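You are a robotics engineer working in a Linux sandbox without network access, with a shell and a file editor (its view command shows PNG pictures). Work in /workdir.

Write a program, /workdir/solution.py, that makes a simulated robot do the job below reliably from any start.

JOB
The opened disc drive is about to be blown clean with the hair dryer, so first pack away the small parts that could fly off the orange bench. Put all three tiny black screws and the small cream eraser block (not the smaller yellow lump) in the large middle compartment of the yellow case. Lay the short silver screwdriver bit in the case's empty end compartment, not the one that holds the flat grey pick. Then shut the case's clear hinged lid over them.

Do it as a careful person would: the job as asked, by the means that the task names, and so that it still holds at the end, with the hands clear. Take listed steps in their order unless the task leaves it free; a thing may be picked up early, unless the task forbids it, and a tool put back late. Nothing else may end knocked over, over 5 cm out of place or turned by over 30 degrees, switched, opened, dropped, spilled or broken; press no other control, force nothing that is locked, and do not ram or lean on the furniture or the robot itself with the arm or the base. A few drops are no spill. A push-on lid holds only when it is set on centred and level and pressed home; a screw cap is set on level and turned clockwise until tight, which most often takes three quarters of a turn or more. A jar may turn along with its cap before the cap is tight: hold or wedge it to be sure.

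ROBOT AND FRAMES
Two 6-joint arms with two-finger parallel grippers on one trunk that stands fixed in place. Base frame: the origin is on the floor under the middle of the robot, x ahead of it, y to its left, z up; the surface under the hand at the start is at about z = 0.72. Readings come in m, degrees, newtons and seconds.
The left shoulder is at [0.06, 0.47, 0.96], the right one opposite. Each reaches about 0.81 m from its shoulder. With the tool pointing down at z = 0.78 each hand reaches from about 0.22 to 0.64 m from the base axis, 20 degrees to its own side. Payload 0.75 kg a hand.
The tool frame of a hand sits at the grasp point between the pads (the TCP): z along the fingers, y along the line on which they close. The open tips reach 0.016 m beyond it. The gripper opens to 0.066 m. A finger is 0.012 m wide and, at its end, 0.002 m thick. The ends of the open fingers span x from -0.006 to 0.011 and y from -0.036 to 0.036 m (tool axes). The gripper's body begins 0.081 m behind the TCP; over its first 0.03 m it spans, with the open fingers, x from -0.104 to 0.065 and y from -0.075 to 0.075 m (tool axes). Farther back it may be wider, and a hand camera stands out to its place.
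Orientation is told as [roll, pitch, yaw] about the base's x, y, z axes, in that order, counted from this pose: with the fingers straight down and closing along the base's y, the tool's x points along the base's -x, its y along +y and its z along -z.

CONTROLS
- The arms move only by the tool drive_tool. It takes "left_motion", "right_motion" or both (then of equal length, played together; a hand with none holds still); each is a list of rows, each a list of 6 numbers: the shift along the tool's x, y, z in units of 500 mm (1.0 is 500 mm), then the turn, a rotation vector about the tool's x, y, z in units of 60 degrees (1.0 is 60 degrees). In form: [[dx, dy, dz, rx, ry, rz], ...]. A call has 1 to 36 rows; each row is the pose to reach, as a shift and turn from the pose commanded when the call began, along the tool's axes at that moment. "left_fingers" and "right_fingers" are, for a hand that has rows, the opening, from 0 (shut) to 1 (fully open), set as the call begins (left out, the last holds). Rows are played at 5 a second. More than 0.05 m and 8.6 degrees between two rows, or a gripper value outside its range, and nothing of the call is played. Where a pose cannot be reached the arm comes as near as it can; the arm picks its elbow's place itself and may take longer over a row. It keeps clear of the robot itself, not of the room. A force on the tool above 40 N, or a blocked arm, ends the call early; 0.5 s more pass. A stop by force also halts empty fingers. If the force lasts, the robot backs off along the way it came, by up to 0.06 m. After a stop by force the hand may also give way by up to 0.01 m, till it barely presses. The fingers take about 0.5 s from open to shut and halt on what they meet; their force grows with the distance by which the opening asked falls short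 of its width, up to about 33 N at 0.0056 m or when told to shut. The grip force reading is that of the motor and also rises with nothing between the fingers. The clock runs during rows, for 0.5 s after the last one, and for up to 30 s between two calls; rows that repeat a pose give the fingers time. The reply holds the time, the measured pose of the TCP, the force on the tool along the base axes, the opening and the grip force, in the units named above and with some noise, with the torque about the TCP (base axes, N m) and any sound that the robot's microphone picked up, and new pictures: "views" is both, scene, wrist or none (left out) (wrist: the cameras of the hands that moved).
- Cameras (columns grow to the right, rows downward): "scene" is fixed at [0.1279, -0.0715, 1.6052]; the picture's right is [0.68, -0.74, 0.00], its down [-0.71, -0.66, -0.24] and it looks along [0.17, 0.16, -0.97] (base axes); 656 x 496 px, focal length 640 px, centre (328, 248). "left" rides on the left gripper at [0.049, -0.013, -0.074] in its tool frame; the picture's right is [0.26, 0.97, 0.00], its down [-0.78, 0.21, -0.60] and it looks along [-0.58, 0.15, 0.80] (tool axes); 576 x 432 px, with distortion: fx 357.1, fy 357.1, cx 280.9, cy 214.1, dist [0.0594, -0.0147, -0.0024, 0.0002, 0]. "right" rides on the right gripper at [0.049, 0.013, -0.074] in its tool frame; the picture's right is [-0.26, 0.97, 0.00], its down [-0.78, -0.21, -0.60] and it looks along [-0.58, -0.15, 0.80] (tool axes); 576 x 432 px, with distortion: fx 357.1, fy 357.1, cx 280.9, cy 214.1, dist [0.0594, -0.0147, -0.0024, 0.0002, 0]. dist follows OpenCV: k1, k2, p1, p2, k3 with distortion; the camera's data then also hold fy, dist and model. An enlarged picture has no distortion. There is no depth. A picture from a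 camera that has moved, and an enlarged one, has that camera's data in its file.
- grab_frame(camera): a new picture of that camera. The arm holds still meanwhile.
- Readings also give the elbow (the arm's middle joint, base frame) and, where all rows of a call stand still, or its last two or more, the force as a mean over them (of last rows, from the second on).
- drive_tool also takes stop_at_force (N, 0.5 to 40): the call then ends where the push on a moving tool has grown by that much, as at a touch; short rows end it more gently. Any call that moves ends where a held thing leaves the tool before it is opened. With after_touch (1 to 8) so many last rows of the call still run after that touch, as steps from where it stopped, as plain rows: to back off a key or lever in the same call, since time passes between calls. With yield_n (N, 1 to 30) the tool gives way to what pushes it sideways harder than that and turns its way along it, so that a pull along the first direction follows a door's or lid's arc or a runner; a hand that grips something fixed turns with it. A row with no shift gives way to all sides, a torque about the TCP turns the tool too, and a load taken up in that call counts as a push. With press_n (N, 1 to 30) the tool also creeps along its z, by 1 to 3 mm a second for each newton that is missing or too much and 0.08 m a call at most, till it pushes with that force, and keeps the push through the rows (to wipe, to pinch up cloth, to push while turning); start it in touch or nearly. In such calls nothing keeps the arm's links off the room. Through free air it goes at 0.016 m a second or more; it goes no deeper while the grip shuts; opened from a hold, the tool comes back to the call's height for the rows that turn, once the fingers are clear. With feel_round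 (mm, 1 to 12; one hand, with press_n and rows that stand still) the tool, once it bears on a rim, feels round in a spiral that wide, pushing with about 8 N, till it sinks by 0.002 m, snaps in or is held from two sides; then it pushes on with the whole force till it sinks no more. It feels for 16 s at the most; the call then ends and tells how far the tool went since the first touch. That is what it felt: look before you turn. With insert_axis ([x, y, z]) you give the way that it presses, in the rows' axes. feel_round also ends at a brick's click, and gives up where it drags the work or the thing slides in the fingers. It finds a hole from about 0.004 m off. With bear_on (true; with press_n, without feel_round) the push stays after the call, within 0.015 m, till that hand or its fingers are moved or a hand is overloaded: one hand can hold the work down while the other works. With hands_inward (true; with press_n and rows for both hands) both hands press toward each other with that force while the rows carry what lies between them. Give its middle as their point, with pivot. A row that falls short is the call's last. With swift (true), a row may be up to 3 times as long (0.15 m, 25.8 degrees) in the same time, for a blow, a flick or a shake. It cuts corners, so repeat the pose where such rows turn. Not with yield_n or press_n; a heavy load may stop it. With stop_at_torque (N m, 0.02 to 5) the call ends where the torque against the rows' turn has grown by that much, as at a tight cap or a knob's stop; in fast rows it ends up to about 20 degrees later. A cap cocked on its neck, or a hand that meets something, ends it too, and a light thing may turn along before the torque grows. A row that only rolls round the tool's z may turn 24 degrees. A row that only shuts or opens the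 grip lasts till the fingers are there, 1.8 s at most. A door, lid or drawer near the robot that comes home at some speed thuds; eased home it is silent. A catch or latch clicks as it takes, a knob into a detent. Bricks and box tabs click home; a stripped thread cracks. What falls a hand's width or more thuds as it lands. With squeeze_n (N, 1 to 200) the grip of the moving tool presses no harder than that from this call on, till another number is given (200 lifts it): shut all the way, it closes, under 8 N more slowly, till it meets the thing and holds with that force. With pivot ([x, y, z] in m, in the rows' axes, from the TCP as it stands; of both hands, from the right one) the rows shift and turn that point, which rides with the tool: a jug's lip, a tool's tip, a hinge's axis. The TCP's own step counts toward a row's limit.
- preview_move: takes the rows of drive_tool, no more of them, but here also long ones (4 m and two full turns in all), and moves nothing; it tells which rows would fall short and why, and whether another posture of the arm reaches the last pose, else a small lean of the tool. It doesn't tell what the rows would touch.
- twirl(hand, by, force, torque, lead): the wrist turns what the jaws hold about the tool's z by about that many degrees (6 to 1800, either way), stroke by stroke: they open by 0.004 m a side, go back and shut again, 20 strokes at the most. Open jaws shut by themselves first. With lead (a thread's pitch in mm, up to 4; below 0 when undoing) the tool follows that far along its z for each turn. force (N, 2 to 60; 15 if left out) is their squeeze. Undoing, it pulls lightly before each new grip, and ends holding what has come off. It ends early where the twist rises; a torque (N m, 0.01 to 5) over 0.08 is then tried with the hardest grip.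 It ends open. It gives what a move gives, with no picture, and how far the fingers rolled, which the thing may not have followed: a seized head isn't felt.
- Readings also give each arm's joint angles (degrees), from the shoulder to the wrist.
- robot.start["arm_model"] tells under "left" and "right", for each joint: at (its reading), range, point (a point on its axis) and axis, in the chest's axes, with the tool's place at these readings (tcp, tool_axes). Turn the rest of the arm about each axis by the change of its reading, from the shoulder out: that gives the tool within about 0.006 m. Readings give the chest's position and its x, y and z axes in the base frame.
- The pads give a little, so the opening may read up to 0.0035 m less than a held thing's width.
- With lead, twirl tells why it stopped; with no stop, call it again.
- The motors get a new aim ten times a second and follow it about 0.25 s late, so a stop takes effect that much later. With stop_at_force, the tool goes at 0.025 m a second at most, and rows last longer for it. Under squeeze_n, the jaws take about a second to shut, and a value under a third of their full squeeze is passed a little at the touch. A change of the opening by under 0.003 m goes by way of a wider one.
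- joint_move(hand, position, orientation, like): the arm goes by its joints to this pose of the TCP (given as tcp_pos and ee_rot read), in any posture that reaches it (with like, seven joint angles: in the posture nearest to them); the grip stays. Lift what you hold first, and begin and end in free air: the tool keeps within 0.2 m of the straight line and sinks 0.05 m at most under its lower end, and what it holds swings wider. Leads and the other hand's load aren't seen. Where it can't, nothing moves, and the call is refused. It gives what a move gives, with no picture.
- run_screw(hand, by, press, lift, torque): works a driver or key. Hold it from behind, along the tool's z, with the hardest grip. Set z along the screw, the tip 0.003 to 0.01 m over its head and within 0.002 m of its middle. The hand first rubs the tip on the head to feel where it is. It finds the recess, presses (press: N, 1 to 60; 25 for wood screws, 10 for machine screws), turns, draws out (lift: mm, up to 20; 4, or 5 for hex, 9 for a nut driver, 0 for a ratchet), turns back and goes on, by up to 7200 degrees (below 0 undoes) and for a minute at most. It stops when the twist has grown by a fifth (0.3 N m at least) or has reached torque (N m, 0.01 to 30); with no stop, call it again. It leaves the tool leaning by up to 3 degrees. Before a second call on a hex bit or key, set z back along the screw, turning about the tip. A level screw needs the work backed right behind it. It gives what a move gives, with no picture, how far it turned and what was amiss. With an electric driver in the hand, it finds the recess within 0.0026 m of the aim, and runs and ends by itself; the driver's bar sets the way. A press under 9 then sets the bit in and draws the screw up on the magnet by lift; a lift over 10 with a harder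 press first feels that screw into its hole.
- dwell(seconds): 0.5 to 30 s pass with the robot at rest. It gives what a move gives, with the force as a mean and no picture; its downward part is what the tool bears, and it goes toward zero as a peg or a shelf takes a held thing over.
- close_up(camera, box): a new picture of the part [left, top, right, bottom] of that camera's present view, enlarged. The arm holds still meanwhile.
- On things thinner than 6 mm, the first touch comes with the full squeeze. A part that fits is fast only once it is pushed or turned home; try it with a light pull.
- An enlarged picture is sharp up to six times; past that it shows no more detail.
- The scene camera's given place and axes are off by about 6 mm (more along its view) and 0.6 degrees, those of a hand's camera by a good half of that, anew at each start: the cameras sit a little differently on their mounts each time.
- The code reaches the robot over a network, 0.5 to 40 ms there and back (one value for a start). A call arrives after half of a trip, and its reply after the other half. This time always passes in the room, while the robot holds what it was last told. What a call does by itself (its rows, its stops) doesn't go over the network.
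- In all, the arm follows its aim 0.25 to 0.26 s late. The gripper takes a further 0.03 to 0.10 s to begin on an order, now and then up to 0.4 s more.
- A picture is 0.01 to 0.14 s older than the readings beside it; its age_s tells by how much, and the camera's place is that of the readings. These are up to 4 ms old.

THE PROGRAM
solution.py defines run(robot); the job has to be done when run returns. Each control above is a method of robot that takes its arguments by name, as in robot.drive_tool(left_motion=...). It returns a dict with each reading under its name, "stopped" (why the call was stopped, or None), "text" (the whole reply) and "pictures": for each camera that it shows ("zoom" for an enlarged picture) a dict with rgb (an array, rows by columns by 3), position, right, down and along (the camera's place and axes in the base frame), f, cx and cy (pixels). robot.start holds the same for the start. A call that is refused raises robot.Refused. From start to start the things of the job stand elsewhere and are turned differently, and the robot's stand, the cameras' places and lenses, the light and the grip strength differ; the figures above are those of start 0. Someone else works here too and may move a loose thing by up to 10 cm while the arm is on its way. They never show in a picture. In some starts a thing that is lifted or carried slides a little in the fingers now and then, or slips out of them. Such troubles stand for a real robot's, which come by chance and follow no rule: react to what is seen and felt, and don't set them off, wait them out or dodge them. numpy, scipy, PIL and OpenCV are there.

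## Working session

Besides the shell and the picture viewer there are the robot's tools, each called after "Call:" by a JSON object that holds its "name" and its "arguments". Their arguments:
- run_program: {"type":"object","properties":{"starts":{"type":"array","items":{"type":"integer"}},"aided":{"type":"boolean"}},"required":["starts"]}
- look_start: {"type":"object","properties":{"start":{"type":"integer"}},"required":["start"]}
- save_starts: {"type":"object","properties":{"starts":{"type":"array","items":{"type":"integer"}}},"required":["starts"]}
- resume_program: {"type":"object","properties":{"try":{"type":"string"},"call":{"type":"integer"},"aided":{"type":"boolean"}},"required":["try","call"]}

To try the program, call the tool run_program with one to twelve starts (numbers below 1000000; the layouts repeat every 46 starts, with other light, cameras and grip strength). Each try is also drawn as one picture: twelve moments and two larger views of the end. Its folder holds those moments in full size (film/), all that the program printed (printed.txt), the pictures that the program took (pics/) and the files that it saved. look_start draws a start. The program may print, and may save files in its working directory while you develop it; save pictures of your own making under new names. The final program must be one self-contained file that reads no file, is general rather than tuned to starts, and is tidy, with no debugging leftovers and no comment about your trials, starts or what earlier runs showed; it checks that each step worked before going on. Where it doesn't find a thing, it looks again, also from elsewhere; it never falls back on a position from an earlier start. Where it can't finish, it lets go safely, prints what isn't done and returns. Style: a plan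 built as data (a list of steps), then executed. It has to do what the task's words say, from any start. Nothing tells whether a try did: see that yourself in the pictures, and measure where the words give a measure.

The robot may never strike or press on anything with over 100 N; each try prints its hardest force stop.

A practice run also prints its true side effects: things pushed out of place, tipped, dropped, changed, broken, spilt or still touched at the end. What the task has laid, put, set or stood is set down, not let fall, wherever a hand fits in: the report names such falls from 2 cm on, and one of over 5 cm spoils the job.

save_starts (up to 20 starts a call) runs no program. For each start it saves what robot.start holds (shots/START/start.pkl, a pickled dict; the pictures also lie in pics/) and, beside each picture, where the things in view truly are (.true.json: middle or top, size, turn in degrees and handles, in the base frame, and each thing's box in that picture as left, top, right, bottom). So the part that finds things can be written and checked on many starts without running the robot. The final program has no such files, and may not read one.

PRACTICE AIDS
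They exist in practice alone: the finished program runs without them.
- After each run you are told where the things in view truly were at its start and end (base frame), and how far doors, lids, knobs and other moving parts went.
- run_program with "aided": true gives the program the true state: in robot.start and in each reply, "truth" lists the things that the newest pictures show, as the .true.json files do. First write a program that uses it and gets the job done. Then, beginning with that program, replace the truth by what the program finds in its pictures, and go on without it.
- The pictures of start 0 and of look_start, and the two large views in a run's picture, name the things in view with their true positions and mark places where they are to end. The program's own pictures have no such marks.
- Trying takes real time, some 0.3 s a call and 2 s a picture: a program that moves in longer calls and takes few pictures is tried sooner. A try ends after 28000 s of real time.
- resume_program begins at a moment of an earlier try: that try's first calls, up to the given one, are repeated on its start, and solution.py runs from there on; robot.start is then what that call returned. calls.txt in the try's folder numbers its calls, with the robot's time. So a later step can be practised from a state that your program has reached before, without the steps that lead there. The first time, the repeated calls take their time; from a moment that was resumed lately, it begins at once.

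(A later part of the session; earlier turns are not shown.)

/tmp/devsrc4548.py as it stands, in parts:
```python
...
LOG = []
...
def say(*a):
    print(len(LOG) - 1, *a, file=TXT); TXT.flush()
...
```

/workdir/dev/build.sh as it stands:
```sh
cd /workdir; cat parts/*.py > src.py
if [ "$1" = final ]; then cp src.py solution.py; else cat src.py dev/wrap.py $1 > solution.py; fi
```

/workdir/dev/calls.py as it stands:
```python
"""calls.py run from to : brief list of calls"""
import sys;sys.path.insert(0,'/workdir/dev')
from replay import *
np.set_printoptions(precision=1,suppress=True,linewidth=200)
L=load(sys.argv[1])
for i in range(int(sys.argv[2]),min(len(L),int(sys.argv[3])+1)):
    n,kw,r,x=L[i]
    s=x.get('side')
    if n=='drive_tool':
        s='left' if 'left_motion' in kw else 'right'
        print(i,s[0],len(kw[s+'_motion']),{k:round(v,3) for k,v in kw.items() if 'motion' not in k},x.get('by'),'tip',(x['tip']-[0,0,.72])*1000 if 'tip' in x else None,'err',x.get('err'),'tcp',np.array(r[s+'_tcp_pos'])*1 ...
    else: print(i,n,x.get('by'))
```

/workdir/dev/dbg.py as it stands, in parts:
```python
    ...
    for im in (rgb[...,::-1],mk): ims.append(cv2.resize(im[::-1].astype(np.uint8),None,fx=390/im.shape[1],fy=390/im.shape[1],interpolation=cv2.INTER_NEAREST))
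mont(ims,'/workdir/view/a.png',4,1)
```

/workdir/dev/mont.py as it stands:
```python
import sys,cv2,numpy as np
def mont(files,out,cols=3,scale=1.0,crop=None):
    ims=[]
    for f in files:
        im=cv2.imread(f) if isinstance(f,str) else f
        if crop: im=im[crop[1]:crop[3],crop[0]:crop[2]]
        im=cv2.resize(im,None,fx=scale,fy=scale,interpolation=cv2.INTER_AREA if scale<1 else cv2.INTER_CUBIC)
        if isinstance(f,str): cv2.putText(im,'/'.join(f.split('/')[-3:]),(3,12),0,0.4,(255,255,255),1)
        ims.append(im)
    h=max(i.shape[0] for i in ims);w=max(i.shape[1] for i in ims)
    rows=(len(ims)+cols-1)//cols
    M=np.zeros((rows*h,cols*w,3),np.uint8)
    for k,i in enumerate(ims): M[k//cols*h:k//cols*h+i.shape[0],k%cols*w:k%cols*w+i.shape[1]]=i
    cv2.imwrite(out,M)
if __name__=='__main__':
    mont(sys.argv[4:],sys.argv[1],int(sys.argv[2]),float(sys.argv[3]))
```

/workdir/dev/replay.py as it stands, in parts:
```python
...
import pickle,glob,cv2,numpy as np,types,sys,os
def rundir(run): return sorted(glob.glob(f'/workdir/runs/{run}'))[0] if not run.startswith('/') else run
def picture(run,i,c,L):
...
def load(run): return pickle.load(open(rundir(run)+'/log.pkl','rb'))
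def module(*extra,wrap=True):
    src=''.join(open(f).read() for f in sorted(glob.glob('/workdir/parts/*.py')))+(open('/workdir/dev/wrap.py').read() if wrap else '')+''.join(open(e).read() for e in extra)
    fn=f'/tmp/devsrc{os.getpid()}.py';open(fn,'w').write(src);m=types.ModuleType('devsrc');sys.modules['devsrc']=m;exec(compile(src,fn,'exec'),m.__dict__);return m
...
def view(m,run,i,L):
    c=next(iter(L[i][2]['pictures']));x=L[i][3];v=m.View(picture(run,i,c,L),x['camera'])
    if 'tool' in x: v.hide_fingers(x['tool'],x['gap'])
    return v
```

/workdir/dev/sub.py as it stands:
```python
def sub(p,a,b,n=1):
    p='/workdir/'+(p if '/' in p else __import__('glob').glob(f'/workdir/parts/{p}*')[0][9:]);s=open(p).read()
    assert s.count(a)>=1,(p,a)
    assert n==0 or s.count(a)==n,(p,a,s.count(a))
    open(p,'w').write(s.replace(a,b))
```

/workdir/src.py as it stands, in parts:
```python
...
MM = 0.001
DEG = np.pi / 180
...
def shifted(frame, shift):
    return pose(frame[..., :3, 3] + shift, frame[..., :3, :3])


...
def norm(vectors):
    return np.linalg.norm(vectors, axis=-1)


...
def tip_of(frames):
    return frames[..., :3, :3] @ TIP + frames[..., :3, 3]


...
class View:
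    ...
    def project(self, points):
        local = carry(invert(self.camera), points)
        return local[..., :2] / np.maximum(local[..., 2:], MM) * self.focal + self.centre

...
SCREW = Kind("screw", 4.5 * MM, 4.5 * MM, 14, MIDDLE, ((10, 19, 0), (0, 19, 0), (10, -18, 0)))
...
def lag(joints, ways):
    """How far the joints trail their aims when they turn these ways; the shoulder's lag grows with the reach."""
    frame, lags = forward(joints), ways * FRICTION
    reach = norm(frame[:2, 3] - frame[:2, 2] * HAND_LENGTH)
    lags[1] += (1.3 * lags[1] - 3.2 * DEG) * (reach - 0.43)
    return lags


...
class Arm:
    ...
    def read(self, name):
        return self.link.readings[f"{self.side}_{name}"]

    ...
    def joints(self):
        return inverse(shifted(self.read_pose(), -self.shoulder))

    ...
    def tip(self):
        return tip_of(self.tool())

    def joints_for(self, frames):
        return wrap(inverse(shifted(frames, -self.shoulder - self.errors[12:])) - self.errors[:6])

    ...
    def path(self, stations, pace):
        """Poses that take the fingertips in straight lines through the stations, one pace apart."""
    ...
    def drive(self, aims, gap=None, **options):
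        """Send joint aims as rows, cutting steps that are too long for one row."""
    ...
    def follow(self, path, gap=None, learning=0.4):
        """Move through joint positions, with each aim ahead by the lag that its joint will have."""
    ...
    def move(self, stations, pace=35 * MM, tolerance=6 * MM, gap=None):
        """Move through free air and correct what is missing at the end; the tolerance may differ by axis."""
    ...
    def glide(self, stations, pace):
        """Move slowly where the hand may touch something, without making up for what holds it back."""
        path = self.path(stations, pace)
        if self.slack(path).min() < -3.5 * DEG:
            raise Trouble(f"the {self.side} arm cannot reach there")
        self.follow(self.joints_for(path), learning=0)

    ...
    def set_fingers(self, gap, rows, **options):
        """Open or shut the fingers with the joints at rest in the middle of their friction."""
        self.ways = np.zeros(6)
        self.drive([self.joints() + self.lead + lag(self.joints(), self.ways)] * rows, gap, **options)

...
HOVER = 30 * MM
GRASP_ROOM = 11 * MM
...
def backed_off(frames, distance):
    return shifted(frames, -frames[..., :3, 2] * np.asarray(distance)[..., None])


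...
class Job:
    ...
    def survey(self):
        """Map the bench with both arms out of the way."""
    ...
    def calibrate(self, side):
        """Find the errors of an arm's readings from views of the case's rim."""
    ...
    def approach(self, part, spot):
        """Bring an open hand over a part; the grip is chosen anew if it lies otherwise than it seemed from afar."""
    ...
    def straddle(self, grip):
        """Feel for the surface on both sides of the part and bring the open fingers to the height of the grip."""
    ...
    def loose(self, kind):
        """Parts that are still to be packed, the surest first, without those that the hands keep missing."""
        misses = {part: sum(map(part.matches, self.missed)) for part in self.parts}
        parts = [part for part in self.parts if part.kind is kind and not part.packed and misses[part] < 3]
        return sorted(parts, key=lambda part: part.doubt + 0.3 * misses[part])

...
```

```bash
cd /workdir && cat > dev/fails.py <<'E'
import sys;sys.path.insert(0,'/workdir/dev')
from replay import *
from mont import mont
m=module();ims=[]
for run in sorted(glob.glob('/workdir/runs/'+sys.argv[1])):
    L=load(run);T=open(run+'/dev.txt').read().split('\n')
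    for n,l in enumerate(T):
        if 'FAIL' in l:
            k=int(l.split()[2]);i=max(j for j in range(k) if 'kind' in L[j][3]);c=L[i][3]['centre'];v=view(m,run,i,L)
            u=v.project(c).astype(int);im=np.ascontiguousarray(cv2.getRectSubPix(v.rgb,(130,130),tuple(map(float,u)))[...,::-1].astype(np.uint8));im=cv2.resize(im,(195,195));cv2.putText(im,f'{run[-2:]} {k} {l.split()[5]}',(2,14),0,.5,(255,255,255));ims.append(im)
            touch=[t for t in T[:n] if 'touch' in t][-1]
            nxt=[t for t in T[n:] if 'seen screw' in t or 'survey' in t][:1]
            print(run[-2:],' '.join(l.split()[2:8]),(c[:2]*1000).round(),touch.split('touch')[1],'->',' '.join(w for w in (nxt[0].split()[1:] if nxt else []) if 'survey' not in nxt[0] or w.startswith('s(')))
mont(ims,'/workdir/view/a.png',8,1)
E
python3 dev/fails.py '018*'
```

```text
t0 667 FAIL 7 up 0 0 [ 285. -148.]  [1.31 0.51 1.48] -> s(559,-215|0.35) s(302,-175|0.19) s(271,-5|0.23) s(304,231|0.20)
47 64 FAIL 7 up -30 0 [335. 132.]  [ 0.43  1.79 -2.38] -> seen screw [-6.55 6.26] 20.0 0.69
47 335 FAIL 14 up -20 0 [ 426. -152.]  [-0.06  0.04 -0.82] -> seen screw [6.7 0.1] 0.0 up 0.97
47 351 FAIL 7 up 20 0 [ 432. -152.]  [ 1.55  0.63 -0.74] -> seen screw [-15.25 1.2 ] -90.0 0.73
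47 370 FAIL 14 ly 35 -5 [ 422. -152.]  [-0.22  0.24 -0.08] -> seen screw [-0.37 4.12] 30.0 0.84
47 422 FAIL 7 ly 35 0 [ 419. -148.]  [0.43 2.36 0.29] -> s(542,-183|0.22) s(470,-8|0.27) s(314,157|0.21)
47 535 FAIL 7 ly 10 5 [ 540. -175.]  [ 0.84  1.23 -0.79] -> seen screw [-0.57 2.5 ] 0.0 0.87
47 546 FAIL 14 ly -5 0 [ 540. -172.]  [0.63 0.99 1.06] -> s(541,-171|0.23) s(470,-8|0.27) s(314,157|0.22)
47 657 FAIL 7 ly 5 5 [450.  -8.]  [ 0.57 -0.3  -1.54] -> seen screw [ 1.03 -0.35] 0.0 0.85
47 686 FAIL 7 ly -10 -5 [449.  -9.]  [ 0.73  2.16 -0.61] -> seen screw [2.85 3.72] -60.0 0.91
47 703 FAIL 14 ly -10 0 [451.  -5.]  [ 2.44  2.22 -1.31] -> seen screw [ -2.05 -10.32] 70.0 0.88
49 505 FAIL 14 up 5 0 [310.  35.]  [ 1.14 -0.23  1.55] -> seen screw [ 3.38 -3.7 ] 0.0 up 0.93
49 555 FAIL 7 up 5 0 [311.  34.]  [-0.95  0.03  1.75] -> seen screw [1.7 2. ] 0.0 up 0.94
49 570 FAIL 14 up 5 0 [313.  36.]  [0.37 1.34 1.91] -> s(484,15|0.24) s(329,52|0.30) s(369,140|0.17)
49 613 FAIL 14 up 40 15 [484.  15.]  [0.95 0.85 0.91] -> s(489,36|0.59) s(329,52|0.30) s(369,140|0.17)
```

View /workdir/view/a.png

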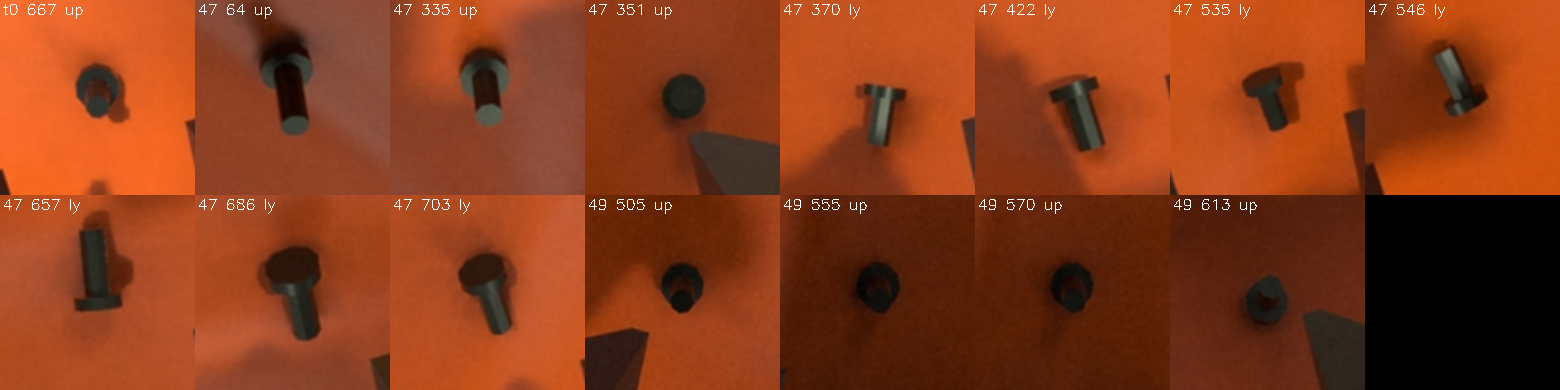

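```bash
cd /workdir && python3 dev/calls.py 018_start47 531 537 | cut -c1-170; python3 dev/calls.py 018_start47 683 688 | cut -c1-170; grep -h TRY runs/018_start47/dev.txt | grep " ly " | sed 's/.*TRY//' | awk '{print}' | sed -E 's/ n [0-9]+ \[[^]]*\]//' | cut -c1-60 | tr '\n' '|'; python3 dev/lagfit.py '018*' 2>&1 | tail -12
```

```text
531 r 2 {} glide/g tip [ 540.1 -173.4    1.1] err [ 0.6  0.9 -0.6] tcp [ 549.9 -176.   738.4] F [-24.3 -11.    4.5] gap 15.8 0.0  
532 r 2 {} glide/g tip [ 540.3 -173.3    0.9] err [0.7 1.  2.2] tcp [ 550.1 -176.   738.2] F [-21.6 -10.4   8.9] gap 16.0 0.4  
533 r 2 {} glide/g tip [ 540.5 -173.1    0.7] err [0.9 1.2 5. ] tcp [ 550.3 -175.8  738. ] F [ 3.2  0.9 12. ] gap 16.2 1.0  
534 r 2 {} feel_down/g tip [ 540.4 -173.1    0.9] err [-0.1  0.   0.2] tcp [ 550.2 -175.8  738.2] F [-9.3 -4.8  8.5] gap 16.2 0.9  
535 r 2 {'squeeze_n': 7, 'right_fingers': 0.091} None tip None err None tcp [ 551.2 -175.7  739.5] F [-13.1  -7.3   0.2] gap 5.0 0.0  
536 r 5 {'right_fingers': 0.0} None tip None err None tcp [ 553.3 -174.1  744. ] F [-18.5  -8.5   1.6] gap 0.0 9.7  
537 r 9 {} move/lift tip [ 545.5 -177.2   29.7] err [ 1.7  1.6 -2.3] tcp [ 555.1 -179.9  767. ] F [24.5 12.4 -9.2] gap 0.0 10.1  
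683 r 2 {} glide/g tip [448.3  -7.4   0. ] err [-0.5  0.2  1.3] tcp [451.   -6.6 738.9] F [-15.1 -16.1   6.3] gap 15.1 0.1  
684 r 2 {} glide/g tip [448.9  -7.    0. ] err [0.  0.7 4.3] tcp [451.5  -6.2 738.9] F [-10.7 -12.3   9.4] gap 15.5 0.6  
685 r 2 {} feel_down/g tip [449.6  -5.5   1.1] err [0.7 1.5 1.1] tcp [452.2  -4.8 740. ] F [-16.2 -18.7   5. ] gap 15.1 0.0  
686 r 2 {'squeeze_n': 7, 'right_fingers': 0.091} None tip None err None tcp [452.7  -4.3 741.1] F [-0.2 -0.4 -1.5] gap 5.3 0.1  
687 r 5 {'right_fingers': 0.0} None tip None err None tcp [452.7  -3.7 742. ] F [-2.6 -3.  -1.5] gap 0.0 9.1  
688 r 10 {} move/lift tip [447.6 -12.5  30.5] err [ 0.5  1.  -1.5] tcp [450.  -11.7 769.3] F [11.7 14.1 -8.6] gap 0.0 9.1  
 81 ok 14 ly 5 0 [-0.3 -0.6  0.2] (5.5, 0) (3.6, 13)| 97 ok 7 ly 5 0 [0.1 0.1 0.3] (7.8, 0) (3.6, 10)| 114 ok 14 ly 5 0 [-0.7 -0.8  0.1] (5.9, 1) (3.2, 14)| 130 ok 7 ly 5 0 [ 0.4 -0.4  0.2] (7.6, 0) (3.6, 12)| 147 ok 14 ly 5 0 [ 0.8 -0.7  0.4] (6.5, 0) (3.6, 13)| 163 ok 7 ly 5 0 [-0.4  1.2  0.4] (5.7, 0) (3.8, 9)| 181 ok 14 ly 5 0 [ 1.1 -0.1  0.6] (6.5, 0) (3.4, 16)| 197 ok 7 ly 5 0 [ 0.2 -0.6  0.1] (6.5, 1) (3.8, 8)| 214 ok 14 ly 5 0 [-0.4 -0.9  0.3] (5.9, 0) (3.2, 13)| 231 ok 7 ly 5 0 [-0.4 -1.1  0.3] (7.6, 0) (3.4, 12)| 251 ok 14 ly 5 0 [-0.2 -0.2  0.3] (6.1, 0) (3.2, 13)| 268 ok 7 ly 5 0 [ 1.5 -1.7  0.5] (6.9, 0) (3.4, 9)| 284 ok 14 ly 5 0 [-0.5 -0.4  0.8] (6.1, 1) (3.2, 14)| 370 FAIL 14 ly 35 -5 [0.  1.  1.4] (5.5, 1) (0.0, 7)| 389 ok 7 ly 30 0 [-0.3  0.2  0.2] (5.7, 0) (3.8, 9)| 406 ok 14 ly 35 0 [-0.1  0.1  0.2] (7.1, 0) (3.4, 13)| 422 FAIL 7 ly 35 0 [0.3 0.7 0.7] (7.3, 0) (0.0, 0)| 475 ok 14 ly 0 -5 [ 2.1  1.3 -0.3] (8.2, 0) (3.2, 14)| 498 ok 7 ly 0 5 [ 0.5 -0.6  0.5] (7.8, 0) (3.6, 10)| 535 FAIL 7 ly 10 5 [3.1 1.7 5.8] (5.0, 0) (0.0, 10)|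 546 FAIL 14 ly -5 0 [1.  0.7 1.8] (6.1, 0) (0.0, 5)| 640 ok 14 ly -5 -5 [2.  2.6 3.5] (5.5, 0) (3.2, 13)| 657 FAIL 7 ly 5 5 [1.7 1.4 4.9] (8.2, 0) (0.0, 7)| 669 ok 14 ly -10 -5 [0.  0.5 0.7] (5.3, 0) (3.2, 14)| 686 FAIL 7 ly -10 -5 [0.5 1.1 2. ] (5.3, 0) (0.0, 9)| 703 FAIL 14 ly -10 0 [3.1 3.4 5.5] (6.1, 0) (0.0, 5)| 720 ok 7 ly -5 -5 [0.2 1.4 1.4] (5.0, 0) (3.4, 9)| 738 ok 14 ly -5 -5 [0.  0.2 0.2] (13.0, 0) (3.2, 14)| 759 ok 7 ly 5 5 [-0.1  1.1  0.2] (5.5, 0) (3.4, 9)| 806 ok 7 ly 0 5 [0.2 1.3 0. ] (5.3, 0) (3.4, 9)| 823 ok 14 ly -5 -5 [0.3 1.  1.5] (6.3, 0) (3.2, 13)|Traceback (most recent call last):
  File "/workdir/dev/lagfit.py", line 14, in <module>
    if x['tip'][2]>.723 and not x.get('press') and m.wrist_reach(q)>.27: S.append(((x['aim']-q)/m.DEG,x['ways'],m.wrist_reach(q)-.43,J,x['tip'][2]<.77))
                                                   ^^^^^^^^^^^^^
AttributeError: module 'devsrc' has no attribute 'wrist_reach'
```

```bash
cd /workdir && cat > /tmp/ed.py <<'E'
import sys;sys.path.insert(0,'/workdir/dev')
from sub import sub
sub('50','''stay behind by that much, then ease off."""''','''stay behind by that much."""''')
sub('50','''                break
        self.follow([self.joints()], learning=0)
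''','''                break
''')
sub('50','''        """Open or shut the fingers with the joints at rest in the middle of their friction."""
        self.ways = np.zeros(6)
        self.drive([self.joints() + self.lead + lag(self.joints(), self.ways)] * rows, gap, **options)
''','''        """Open or shut the fingers; unless the hand is to keep pressing, the joints rest within their friction."""
        aim = self.aim
        if not pressing:
            self.ways = np.zeros(6)
            aim = self.joints() + self.lead + lag(self.joints(), self.ways)
        self.drive([aim] * rows, gap, **options)
''')
sub('50','def set_fingers(self, gap, rows, **options)','def set_fingers(self, gap, rows, pressing=False, **options)')
sub('70','''        grip.arm.set_fingers(grip.width + 1.5 * MM, 2, squeeze_n=grip.part.kind.squeeze)
        grip.arm.set_fingers(0, 5)
''','''        grip.arm.set_fingers(0, 6, pressing=not grip.part.upright, squeeze_n=grip.part.kind.squeeze)
''')
sub('60','''    costs = costs + (np.abs(arm.joints_for(stations[0])[:, 5]) / (160 * DEG)) ** 4
''','''    elbow, spin = arm.joints_for(stations[0])[:, [2, 5]].T
    costs = costs + (45 * DEG / (elbow - 10 * DEG)) ** 2 + (spin / (160 * DEG)) ** 4
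''')
E
python3 /tmp/ed.py; cat > dev/g4.py <<'E'

def trial(robot):
    job = Job(robot); job.survey(); job.calibrate('left'); job.calibrate('right')
    rng = np.random.default_rng(int(abs(job.room.case[0, 3]) * 1e5))
    part = None; used = []; c = 0; lyings = 0
    for n in range(36):
        try:
            if part is None:
                if n: job.survey()
                part = min(job.loose(SCREW), key=lambda p: 3 * p.doubt + .5 * min(1, sum(norm(p.centre - u) < 30 * MM for u in used)))
            job.tried = []
            grip = job.approach(part, SCREW.spots[0]); arm = grip.arm; part = grip.part
            if not part.upright and lyings < 3: lyings += 1; used.append(part.centre); part = None; continue
            holding = job.straddle(grip)
            rd = lambda: (round(arm.read('finger_gap') / MM, 1), round(arm.read('finger_force'), 1))
            for cyc in range(6):
                way = ('PQRC' if part.upright else 'STUV')[c % 4]; c += 1; res = []; k = len(LOG); t0 = arm.tip(); pr = not part.upright
                if way in 'PQR':
                    for _ in range(4 if way == 'P' else 1):
                        arm.set_fingers(1.4 * MM, 3, pr or bool(res), squeeze_n=200); res.append(rd())
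                        if res[-1][1] > .8: break
                if way in 'ST': arm.set_fingers(dict(S=2.2, T=1.5)[way] * MM, 3, True, squeeze_n=200); res.append(rd())
                if way in 'QRCUV': arm.set_fingers(0, 4, pr or bool(res), squeeze_n=dict(Q=6, R=14, C=5, U=14, V=9)[way]); res.append(rd())
                ok = res[-1][0] > .5 and res[-1][1] > .8
                say('TRY', k, 'ok' if ok else 'FAIL', way, 'up' if part.upright else 'ly', round(grip.pitch / DEG), round(grip.roll / DEG), cyc, (holding[:3, :3].T @ (arm.tip() - tip_of(holding)) / MM).round(1), res)
                if ok: holding = shifted(holding, holding[:3, 1] * (holding[:3, 1] @ (arm.tip() - tip_of(holding))))
                arm.set_fingers(grip.width + GRASP_ROOM, 2, True, squeeze_n=200)
                if not ok: break
                if part.upright and cyc < 5 and norm(arm.tip() - tip_of(holding)) > 1.2 * MM: arm.move([holding], 3 * MM, np.array([1.3, 1.3, 1.0]) * MM)
            arm.glide([backed_off(holding, HOVER)], 10 * MM)
        except Trouble:
            part = None
E
bash dev/build.sh dev/g4.py
```

```text
(no output)
```

Call:
{"name": "run_program", "arguments": {"starts": [49,0,87], "aided": true}}

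```text
start 49: the program ran to its end; ended at 1490 s after 1097 calls; force stops 0; side effects: screw was dropped, not set down; picture: runs/019_start49/film.png
truly, at the start (base frame, m): laptop screw middle [0.373, 0.136, 0.723], turned 147.0 degrees; screw case middle well top [0.457, 0.073, 0.723], turned -45.0 degrees; laptop screw middle [0.308, 0.031, 0.723], turned 179.0 degrees; laptop screw middle [0.484, 0.014, 0.723], turned 162.0 degrees; eraser middle [0.298, 0.185, 0.723], turned -64.0 degrees; driver bit middle [0.322, 0.015, 0.723], turned -136.0 degrees; screw case near well top [0.428, 0.044, 0.723], turned -45.0 degrees; clear case lid middle [0.499, 0.038, 0.774], turned to 110.0 degrees (shut 0.0, open 180.0); laser sled middle [0.565, 0.403, 0.76], slid to 0.0 (shut 0.0, open 0.016); drive spindle middle [0.602, 0.395, 0.76], turned to -0.0 degrees (shut 0.0, open 360.0); disc tray middle [0.593, 0.409, 0.756], slid to 0.0 (shut 0.0, open 0.095); screw case middle [0.46, 0.078, 0.729], turned -45.0 degrees; disc drive middle [0.603, 0.393, 0.758], turned -56.0 degrees; near memory clip middle [0.604, 0.268, 0.748], turned to 0.0 degrees (shut 0.0, open 4.0); memory module middle [0.623, 0.298, 0.746], turned -40.0 degrees; zero knob middle [0.351, 0.504, 0.755], turned to -0.0 degrees (shut -90.0, open 90.0)
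truly, at the end (base frame, m): screw case middle well top [0.457, 0.073, 0.723], turned -45.0 degrees; laptop screw middle [0.302, 0.032, 0.723], turned 151.0 degrees; driver bit middle [0.322, 0.015, 0.723], turned -136.0 degrees; screw case near well top [0.428, 0.044, 0.723], turned -45.0 degrees; clear case lid middle [0.499, 0.038, 0.774], turned to 110.0 degrees (shut 0.0, open 180.0); screw case middle [0.46, 0.078, 0.729], turned -45.0 degrees; prying pick middle [0.48, 0.119, 0.724], turned -45.0 degrees; hair dryer cord middle [0.669, 0.028, 0.726]; near memory clip middle [0.604, 0.268, 0.748], turned to 0.0 degrees (shut 0.0, open 4.0); black laptop lid middle [0.611, 0.301, 0.723], turned to -0.0 degrees (shut 0.0, open 125.0); opened laptop middle [0.612, 0.302, 0.74], turned -40.0 degrees; memory module middle [0.623, 0.298, 0.746], turned -40.0 degrees; test lead middle [0.27, 0.447, 0.73]; mains tester middle [0.731, 0.15, 0.727], turned 50.0 degrees; flat screwdriver middle [0.768, 0.173, 0.729], turned 57.0 degrees; network plug middle [0.245, 0.466, 0.724], turned -92.0 degrees
truly, parts that move: clear case lid turns from 0 (shut) to 180 (open) degrees: 110 at the start, 110 to 110 on the way, 110 at the end; laser sled slides from 0 (shut) to 16 (open) mm: 0 at the start, 0 to 0 on the way, 0 at the end; drive spindle turns from 0 (shut) to 360 (open) degrees: -0 at the start, -0 to -0 on the way, -0 at the end; disc tray slides from 0 (shut) to 95 (open) mm: 0 at the start, 0 to 0 on the way, 0 at the end; near memory clip turns from 0 (shut) to 4 (open) degrees: 0 at the start, 0 to 0 on the way, 0 at the end; zero knob turns from -90 (shut) to 90 (open) degrees: -0 at the start, -0 to -0 on the way, -0 at the end; range dial turns from 0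 (shut) to 330 (open) degrees: -0 at the start, -0 to -0 on the way, -0 at the end; black laptop lid turns from 0 (shut) to 125 (open) degrees: -0 at the start, -0 to -0 on the way, -0 at the end

start 0: the program ran to its end; ended at 1281 s after 941 calls; force stops 1, the hardest at 40 N; side effects: none; picture: runs/019_start0/film.png
truly, at the start (base frame, m): screw case middle well top [0.375, -0.072, 0.723], turned -90.0 degrees; eraser middle [0.305, 0.094, 0.723], turned 152.0 degrees; driver bit middle [0.236, 0.058, 0.723], turned 25.0 degrees; screw case near well top [0.333, -0.072, 0.723], turned -90.0 degrees; clear case lid middle [0.38, -0.126, 0.774], turned to 110.0 degrees (shut 0.0, open 180.0); red meter plug middle [0.551, 0.316, 0.758], turned -102.0 degrees; test lead middle [0.507, 0.325, 0.73]; prying pick middle [0.424, -0.055, 0.724], turned -90.0 degrees; screw case middle [0.38, -0.07, 0.729], turned -90.0 degrees; zero knob middle [0.604, 0.308, 0.755], turned to -0.0 degrees (shut -90.0, open 90.0); hair dryer cord middle [0.493, -0.253, 0.726]; range dial middle [0.587, 0.352, 0.756], turned to -0.0 degrees (shut 0.0, open 330.0); test lead middle [0.607, 0.364, 0.748]; multimeter middle [0.623, 0.343, 0.737], turned -102.0 degrees; laser sled middle [0.685, 0.085, 0.76], slid to 0.0 (shut 0.0, open 0.016); near memory clip middle [0.617, -0.038, 0.748], turned to 0.0 degrees (shut 0.0, open 4.0)
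truly, at the end (base frame, m): screw case middle well top [0.375, -0.072, 0.723], turned -90.0 degrees; eraser middle [0.305, 0.094, 0.723], turned 152.0 degrees; driver bit middle [0.236, 0.058, 0.723], turned 25.0 degrees; screw case near well top [0.333, -0.072, 0.723], turned -90.0 degrees; clear case lid middle [0.38, -0.126, 0.774], turned to 110.0 degrees (shut 0.0, open 180.0); mains tester middle [0.622, -0.211, 0.727], turned 5.0 degrees; flat screwdriver middle [0.665, -0.221, 0.729], turned 11.0 degrees; hair dryer cord middle [0.493, -0.253, 0.726]; near memory clip middle [0.617, -0.038, 0.748], turned to 0.0 degrees (shut 0.0, open 4.0); opened laptop middle [0.646, -0.019, 0.74], turned -85.0 degrees; memory module middle [0.651, -0.03, 0.746], turned -85.0 degrees; prying pick middle [0.424, -0.055, 0.724], turned -90.0 degrees; black laptop lid middle [0.645, -0.019, 0.723], turned to -0.0 degrees (shut 0.0, open 125.0); far memory clip middle [0.686, -0.032, 0.748], turned to 0.0 degrees (shut 0.0, open 4.0); screw case middle [0.38, -0.07, 0.729], turned -90.0 degrees; silver laptop middle [0.627, -0.459, 0.727], turned -89.0 degrees
truly, parts that move: clear case lid turns from 0 (shut) to 180 (open) degrees: 110 at the start, 110 to 110 on the way, 110 at the end; zero knob turns from -90 (shut) to 90 (open) degrees: -0 at the start, -0 to -0 on the way, -0 at the end; range dial turns from 0 (shut) to 330 (open) degrees: -0 at the start, -0 to -0 on the way, -0 at the end; laser sled slides from 0 (shut) to 16 (open) mm: 0 at the start, 0 to 0 on the way, 0 at the end; near memory clip turns from 0 (shut) to 4 (open) degrees: 0 at the start, 0 to 0 on the way, 0 at the end; black laptop lid turns from 0 (shut) to 125 (open) degrees: -0 at the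 start, -0 to -0 on the way, -0 at the end; far memory clip turns from 0 (shut) to 4 (open) degrees: 0 at the start, 0 to 0 on the way, 0 at the end; drive spindle turns from 0 (shut) to 360 (open) degrees: -0 at the start, -0 to -0 on the way, -0 at the end

start 87: the program ran to its end; ended at 1529 s after 1140 calls; force stops 0; side effects: none; picture: runs/019_start87/film.png
truly, at the start (base frame, m): screw case middle well top [0.528, 0.003, 0.723], turned -45.0 degrees; laptop screw middle [0.493, -0.17, 0.723], turned -9.0 degrees; eraser middle [0.387, 0.055, 0.723], turned -110.0 degrees; driver bit middle [0.266, 0.024, 0.723], turned -120.0 degrees; screw case near well top [0.499, -0.027, 0.723], turned -45.0 degrees; clear case lid middle [0.57, -0.032, 0.774], turned to 110.0 degrees (shut 0.0, open 180.0); prying pick middle [0.551, 0.049, 0.724], turned -45.0 degrees; screw case middle [0.53, 0.007, 0.729], turned -45.0 degrees; test lead middle [0.341, 0.377, 0.73]; red meter plug middle [0.378, 0.401, 0.758], turned -57.0 degrees; network plug middle [0.316, 0.395, 0.724], turned -92.0 degrees; near memory clip middle [0.675, 0.198, 0.748], turned to 0.0 degrees (shut 0.0, open 4.0); zero knob middle [0.422, 0.433, 0.755], turned to -0.0 degrees (shut -90.0, open 90.0); laser sled middle [0.636, 0.333, 0.76], slid to 0.0 (shut 0.0, open 0.016); range dial middle [0.378, 0.452, 0.756], turned to -0.0 degrees (shut 0.0, open 330.0); memory module middle [0.694, 0.227, 0.746], turned -40.0 degrees
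truly, at the end (base frame, m): screw case middle well top [0.528, 0.003, 0.723], turned -45.0 degrees; laptop screw middle [0.491, -0.139, 0.723], turned -29.0 degrees; eraser middle [0.387, 0.055, 0.723], turned -110.0 degrees; driver bit middle [0.266, 0.024, 0.723], turned -120.0 degrees; screw case near well top [0.499, -0.027, 0.723], turned -45.0 degrees; clear case lid middle [0.57, -0.032, 0.774], turned to 110.0 degrees (shut 0.0, open 180.0); screw case middle [0.53, 0.007, 0.729], turned -45.0 degrees; prying pick middle [0.551, 0.049, 0.724], turned -45.0 degrees; red meter plug middle [0.378, 0.401, 0.758], turned -57.0 degrees; range dial middle [0.378, 0.452, 0.756], turned to -0.0 degrees (shut 0.0, open 330.0); network plug middle [0.316, 0.395, 0.724], turned -92.0 degrees; test lead middle [0.341, 0.377, 0.73]; test lead middle [0.384, 0.475, 0.748]; hair dryer cord middle [0.74, -0.042, 0.726]; white network cable middle [0.258, 0.516, 0.736]; white usb lead middle [0.263, 0.516, 0.734]
truly, parts that move: clear case lid turns from 0 (shut) to 180 (open) degrees: 110 at the start, 110 to 110 on the way, 110 at the end; near memory clip turns from 0 (shut) to 4 (open) degrees: 0 at the start, 0 to 0 on the way, 0 at the end; zero knob turns from -90 (shut) to 90 (open) degrees: -0 at the start, -0 to -0 on the way, -0 at the end; laser sled slides from 0 (shut) to 16 (open) mm: 0 at the start, 0 to 0 on the way, 0 at the end; range dial turns from 0 (shut) to 330 (open) degrees: -0 at the start, -0 to -0 on the way, -0 at the end; black laptop lid turns from 0 (shut) to 125 (open) degrees: -0 at the start, -0 to -0 on the way, -0 at the end; far memory clip turns from 0 (shut) to 4 (open) degrees: 0 at the start, 0 to 0 on the way, 0 at the end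; drive spindle turns from 0 (shut) to 360 (open) degrees: -0 at the start, -0 to -0 on the way, -0 at the end
```

```bash
cd /workdir; for r in runs/019*; do echo $r; grep TRY $r/dev.txt | awk '{print $5,$4}' | sort | uniq -c | tr -s ' ' | tr '\n' ';'; echo; grep -E "FAIL|TROUBLE|Trace|Error" $r/dev.txt | cut -d' ' -f3- | cut -c1-120 | uniq -f1 | head -16; done
```

```text
runs/019_start0
 3 C FAIL; 30 C ok; 6 P FAIL; 29 P ok; 1 Q FAIL; 34 Q ok; 34 R ok;
98 FAIL C up 0 0 5 [-0.9 -0.9 -2.7] [(0.0, 18.0)]
165 FAIL P up 0 0 2 [-0.9 -0.1 -0.2] [(2.2, 0.1), (2.2, 0.1), (2.2, 0.0), (2.2, 0.1)]
454 FAIL P up 0 0 1 [0.4 0.5 0.5] [(2.2, 0.1), (2.2, 0.0), (2.2, 0.1), (2.2, 0.0)]
507 FAIL P up 0 0 1 [-0.8  0.3 -1. ] [(2.2, 0.1), (2.2, 0.0), (2.2, 0.1), (2.2, 0.0)]
557 FAIL C up 0 0 0 [-0.4 -1.  -0.6] [(0.0, 0.5)]
the screw is not where it was seen
585 FAIL P up 0 0 0 [-1.2  1.3 -0.7] [(2.6, 0.0), (2.6, 0.0), (2.6, 0.1), (2.6, 0.1)]
627 FAIL C up 0 0 0 [-2.4  0.7 -4. ] [(0.0, 16.7)]
641 FAIL P up 0 0 0 [-1.1 -0.2 -0. ] [(2.2, 0.0), (2.2, 0.0), (2.2, 0.1), (2.2, 0.1)]
the right arm stopped: stopped in row 4 (right hand): the force on the tool passed its limit at 40 N (the readings are f
690 FAIL P up 0 0 0 [-0.4 -0.3  0.6] [(2.2, 0.0), (2.2, 0.1), (2.2, 0.0), (2.2, 0.1)]
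877 FAIL Q up 0 0 2 [1.2 0.9 0.8] [(2.2, 0.1), (0.0, 26.0)]
the screw is not where it was seen
runs/019_start49
 43 C ok; 9 P FAIL; 34 P ok; 1 Q FAIL; 42 Q ok; 1 R FAIL; 42 R ok;
the left arm stopped: stopped in row 3 (left hand): the held thing left the tool; the commanded pose is now the measured
135 FAIL P up 0 0 5 [ 0.2 -0.3 -0.9] [(2.4, 0.1), (2.4, 0.0), (2.4, 0.0), (2.4, 0.0)]
192 FAIL P up 0 0 1 [-0.7 -1.1  0.3] [(2.4, 0.1), (2.4, 0.1), (2.4, 0.1), (2.4, 0.0)]
358 FAIL P up 0 0 1 [-0.4 -0.2 -1.3] [(2.4, 0.0), (2.4, 0.1), (2.4, 0.0), (2.4, 0.1)]
473 FAIL P up 0 0 1 [-1.6 -0.5 -0.4] [(2.4, 0.1), (2.4, 0.1), (2.4, 0.1), (2.4, 0.0)]
506 FAIL P up 0 0 3 [ 1.2  0.3 -0.6] [(2.4, 0.1), (2.4, 0.0), (2.4, 0.0), (2.4, 0.1)]
548 FAIL R up 0 0 5 [-0.5 -1.5 -2.1] [(2.4, 0.1), (0.0, 25.7)]
643 FAIL P up 0 0 1 [-0.6  0.1  0.1] [(2.4, 0.0), (2.4, 0.0), (2.4, 0.1), (2.4, 0.1)]
694 FAIL P up 0 0 1 [-1.4  0.7  0.2] [(2.4, 0.0), (2.4, 0.0), (2.4, 0.1), (2.4, 0.1)]
727 FAIL Q up 0 0 4 [-2.4 -1.8 -4.4] [(2.4, 0.0), (0.0, 25.6)]
841 FAIL P up 0 0 0 [ 0.   0.3 -0.1] [(2.4, 0.0), (2.4, 0.1), (2.4, 0.0), (2.4, 0.1)]
889 FAIL P up 0 0 1 [0.1 0.1 0.2] [(2.4, 0.0), (2.4, 0.0), (2.4, 0.0), (2.4, 0.0)]
runs/019_start87
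 1 C FAIL; 45 C ok; 3 P FAIL; 43 P ok; 2 Q FAIL; 44 Q ok; 45 R ok;
56 FAIL P up -5 0 0 [-1.5 -0.  -0.9] [(2.3, 0.0), (2.3, 0.1), (2.3, 0.0), (2.3, 0.2)]
the right arm stopped: stopped in row 3 (right hand): the held thing left the tool; the commanded pose is now the measur
97 FAIL C up -5 0 0 [-0.9 -0.3  0.3] [(0.0, 17.1)]
the screw is not where it was seen
223 FAIL P up 0 0 4 [-0.1 -0.2 -0.6] [(2.3, 0.2), (2.3, 0.1), (2.3, 0.0), (2.3, 0.1)]
585 FAIL P up -5 0 3 [-0.5  0.3 -0.8] [(2.3, 0.1), (2.3, 0.1), (2.3, 0.0), (2.3, 0.1)]
720 FAIL Q up -5 0 2 [-0.6 -0.  -2.5] [(0.9, 0.1), (0.0, 17.4)]
864 FAIL Q up -5 0 5 [-1.   1.6 -3.6] [(2.3, 0.0), (0.0, 17.4)]
```

```bash
cd /workdir; for r in 019_start0 019_start49 019_start87; do n=$(grep "TROUBLE the .* arm stopped" runs/$r/dev.txt | head -1 | cut -d' ' -f1); python3 dev/calls.py $r $((n-1)) $n | cut -c1-170; grep survey runs/$r/dev.txt | sed -E 's/survey.*lid [0-9]+//; s/ [be]\(.*//' | tr '\n' ';'; echo; done; cat runs/019*/dev.txt | grep -E "TRY.* [PQR] up" | sed -E 's/.*\] \[\(([0-9.]+), ([0-9.]+)\).*/\1 \2/' | awk '{printf "%s/%d\n",$1,$2+0.5}' | sort | uniq -c | tr -s ' ' | tr '\n' ';'; echo; cat runs/019*/dev.txt | grep -E "TRY.* ok [QR] up" | sed -E 's/.* ok (.).*\(([0-9.]+), ([0-9.]+)\)\]/\1 \2 \3/' | awk '{printf "%s/%d\n",$1,int($3/4)*4}' | sort | uniq -c | tr -s ' ' | tr '\n' ';'
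```

```text
664 r 2 {} move/trial tip [ 282.7 -145.3    5.1] err [ 0.1 -0.6  0.4] tcp [ 288.9 -151.9  739.4] F [-3.5 -5.4 -3. ] gap 16.0 0.1  
665 r 4 {'squeeze_n': 5, 'right_fingers': 0.0} None tip None err None tcp [ 289.3 -149.6  743. ] F [ 1.8  1.6 -0.3] gap 0.0 0.1 stopped in row 4 (right hand): the force o
13  s(559,-215|0.34) s(283,-142|0.19) s(274,7|0.17) s(312,223|0.18);121  s(559,-214|0.38) s(283,-142|0.19) s(271,9|0.29) s(312,223|0.19);576  s(559,-215|0.37) s(283,-142|0.19) s(271,9|0.31) s(392,307|0.30);678  s(559,-215|0.40) s(282,-143|0.13) s(271,9|0.31) s(392,307|0.30);897  s(380,-248|0.23) s(559,-215|0.40) s(271,9|0.31) s(392,307|0.30);917  s(380,-248|0.23) s(559,-215|0.40) s(271,9|0.31) s(392,307|0.29);938  s(379,-249|0.22) s(559,-215|0.37) s(271,9|0.32) s(392,307|0.30);
57 l 4 {} move/straddle tip [372.9 136.8   2.3] err [-1.2  1.3 -1.8] tcp [374.5 130.1 737. ] F [ 11.4 -12.   -8.1] gap 15.6 0.0  
58 l 3 {'squeeze_n': 200, 'left_fingers': 0.021} None tip None err None tcp [374.  129.8 737.2] F [ 3.  -5.6  0.8] gap 1.6 3.6 stopped in row 3 (left hand): the held thin
13  s(484,15|0.23) s(309,31|0.23) s(373,135|0.23);71  s(484,14|0.23) s(309,31|0.23) s(382,119|0.16);572  s(484,15|0.23) s(309,31|0.22) s(387,98|0.26) s(691,102|0.50);
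75 r 3 {'squeeze_n': 200, 'right_fingers': 0.021} None tip None err None tcp [ 496.9 -173.   740.2] F [7.8 5.7 0.5] gap 1.8 1.8  
76 r 4 {'squeeze_n': 14, 'right_fingers': 0.0} None tip None err None tcp [ 497.1 -172.7  740.4] F [-0.5  0.2 -0.6] gap 0.0 17.1 stopped in row 3 (right hand): the held t
11  s(496,-171|0.15) s(323,-23|0.21) s(353,38|0.21);87  s(498,-166|0.20) s(323,-23|0.22) s(353,38|0.20);114  s(494,-152|0.23) s(323,-23|0.22) s(353,38|0.21);743  s(494,-152|0.22) s(323,-23|0.22) s(371,28|0.24);
 1 0.9/0; 1 1.0/33; 2 1.2/22; 2 1.6/3; 21 1.6/4; 3 1.6/5; 9 1.8/1; 54 1.8/2; 51 1.8/3; 1 1.8/4; 23 1.9/2; 14 1.9/3; 8 1.9/4; 2 1.9/5; 1 2.0/0; 27 2.0/2; 4 2.0/3; 1 2.1/1; 3 2.1/2; 54 2.2/0; 5 2.3/0; 72 2.4/0; 1 2.6/0; 9 2.8/0; 1 6.4/9;
 3 Q/0; 1 Q/20; 52 Q/32; 62 Q/4; 2 Q/8; 46 R/12; 75 R/32;
```

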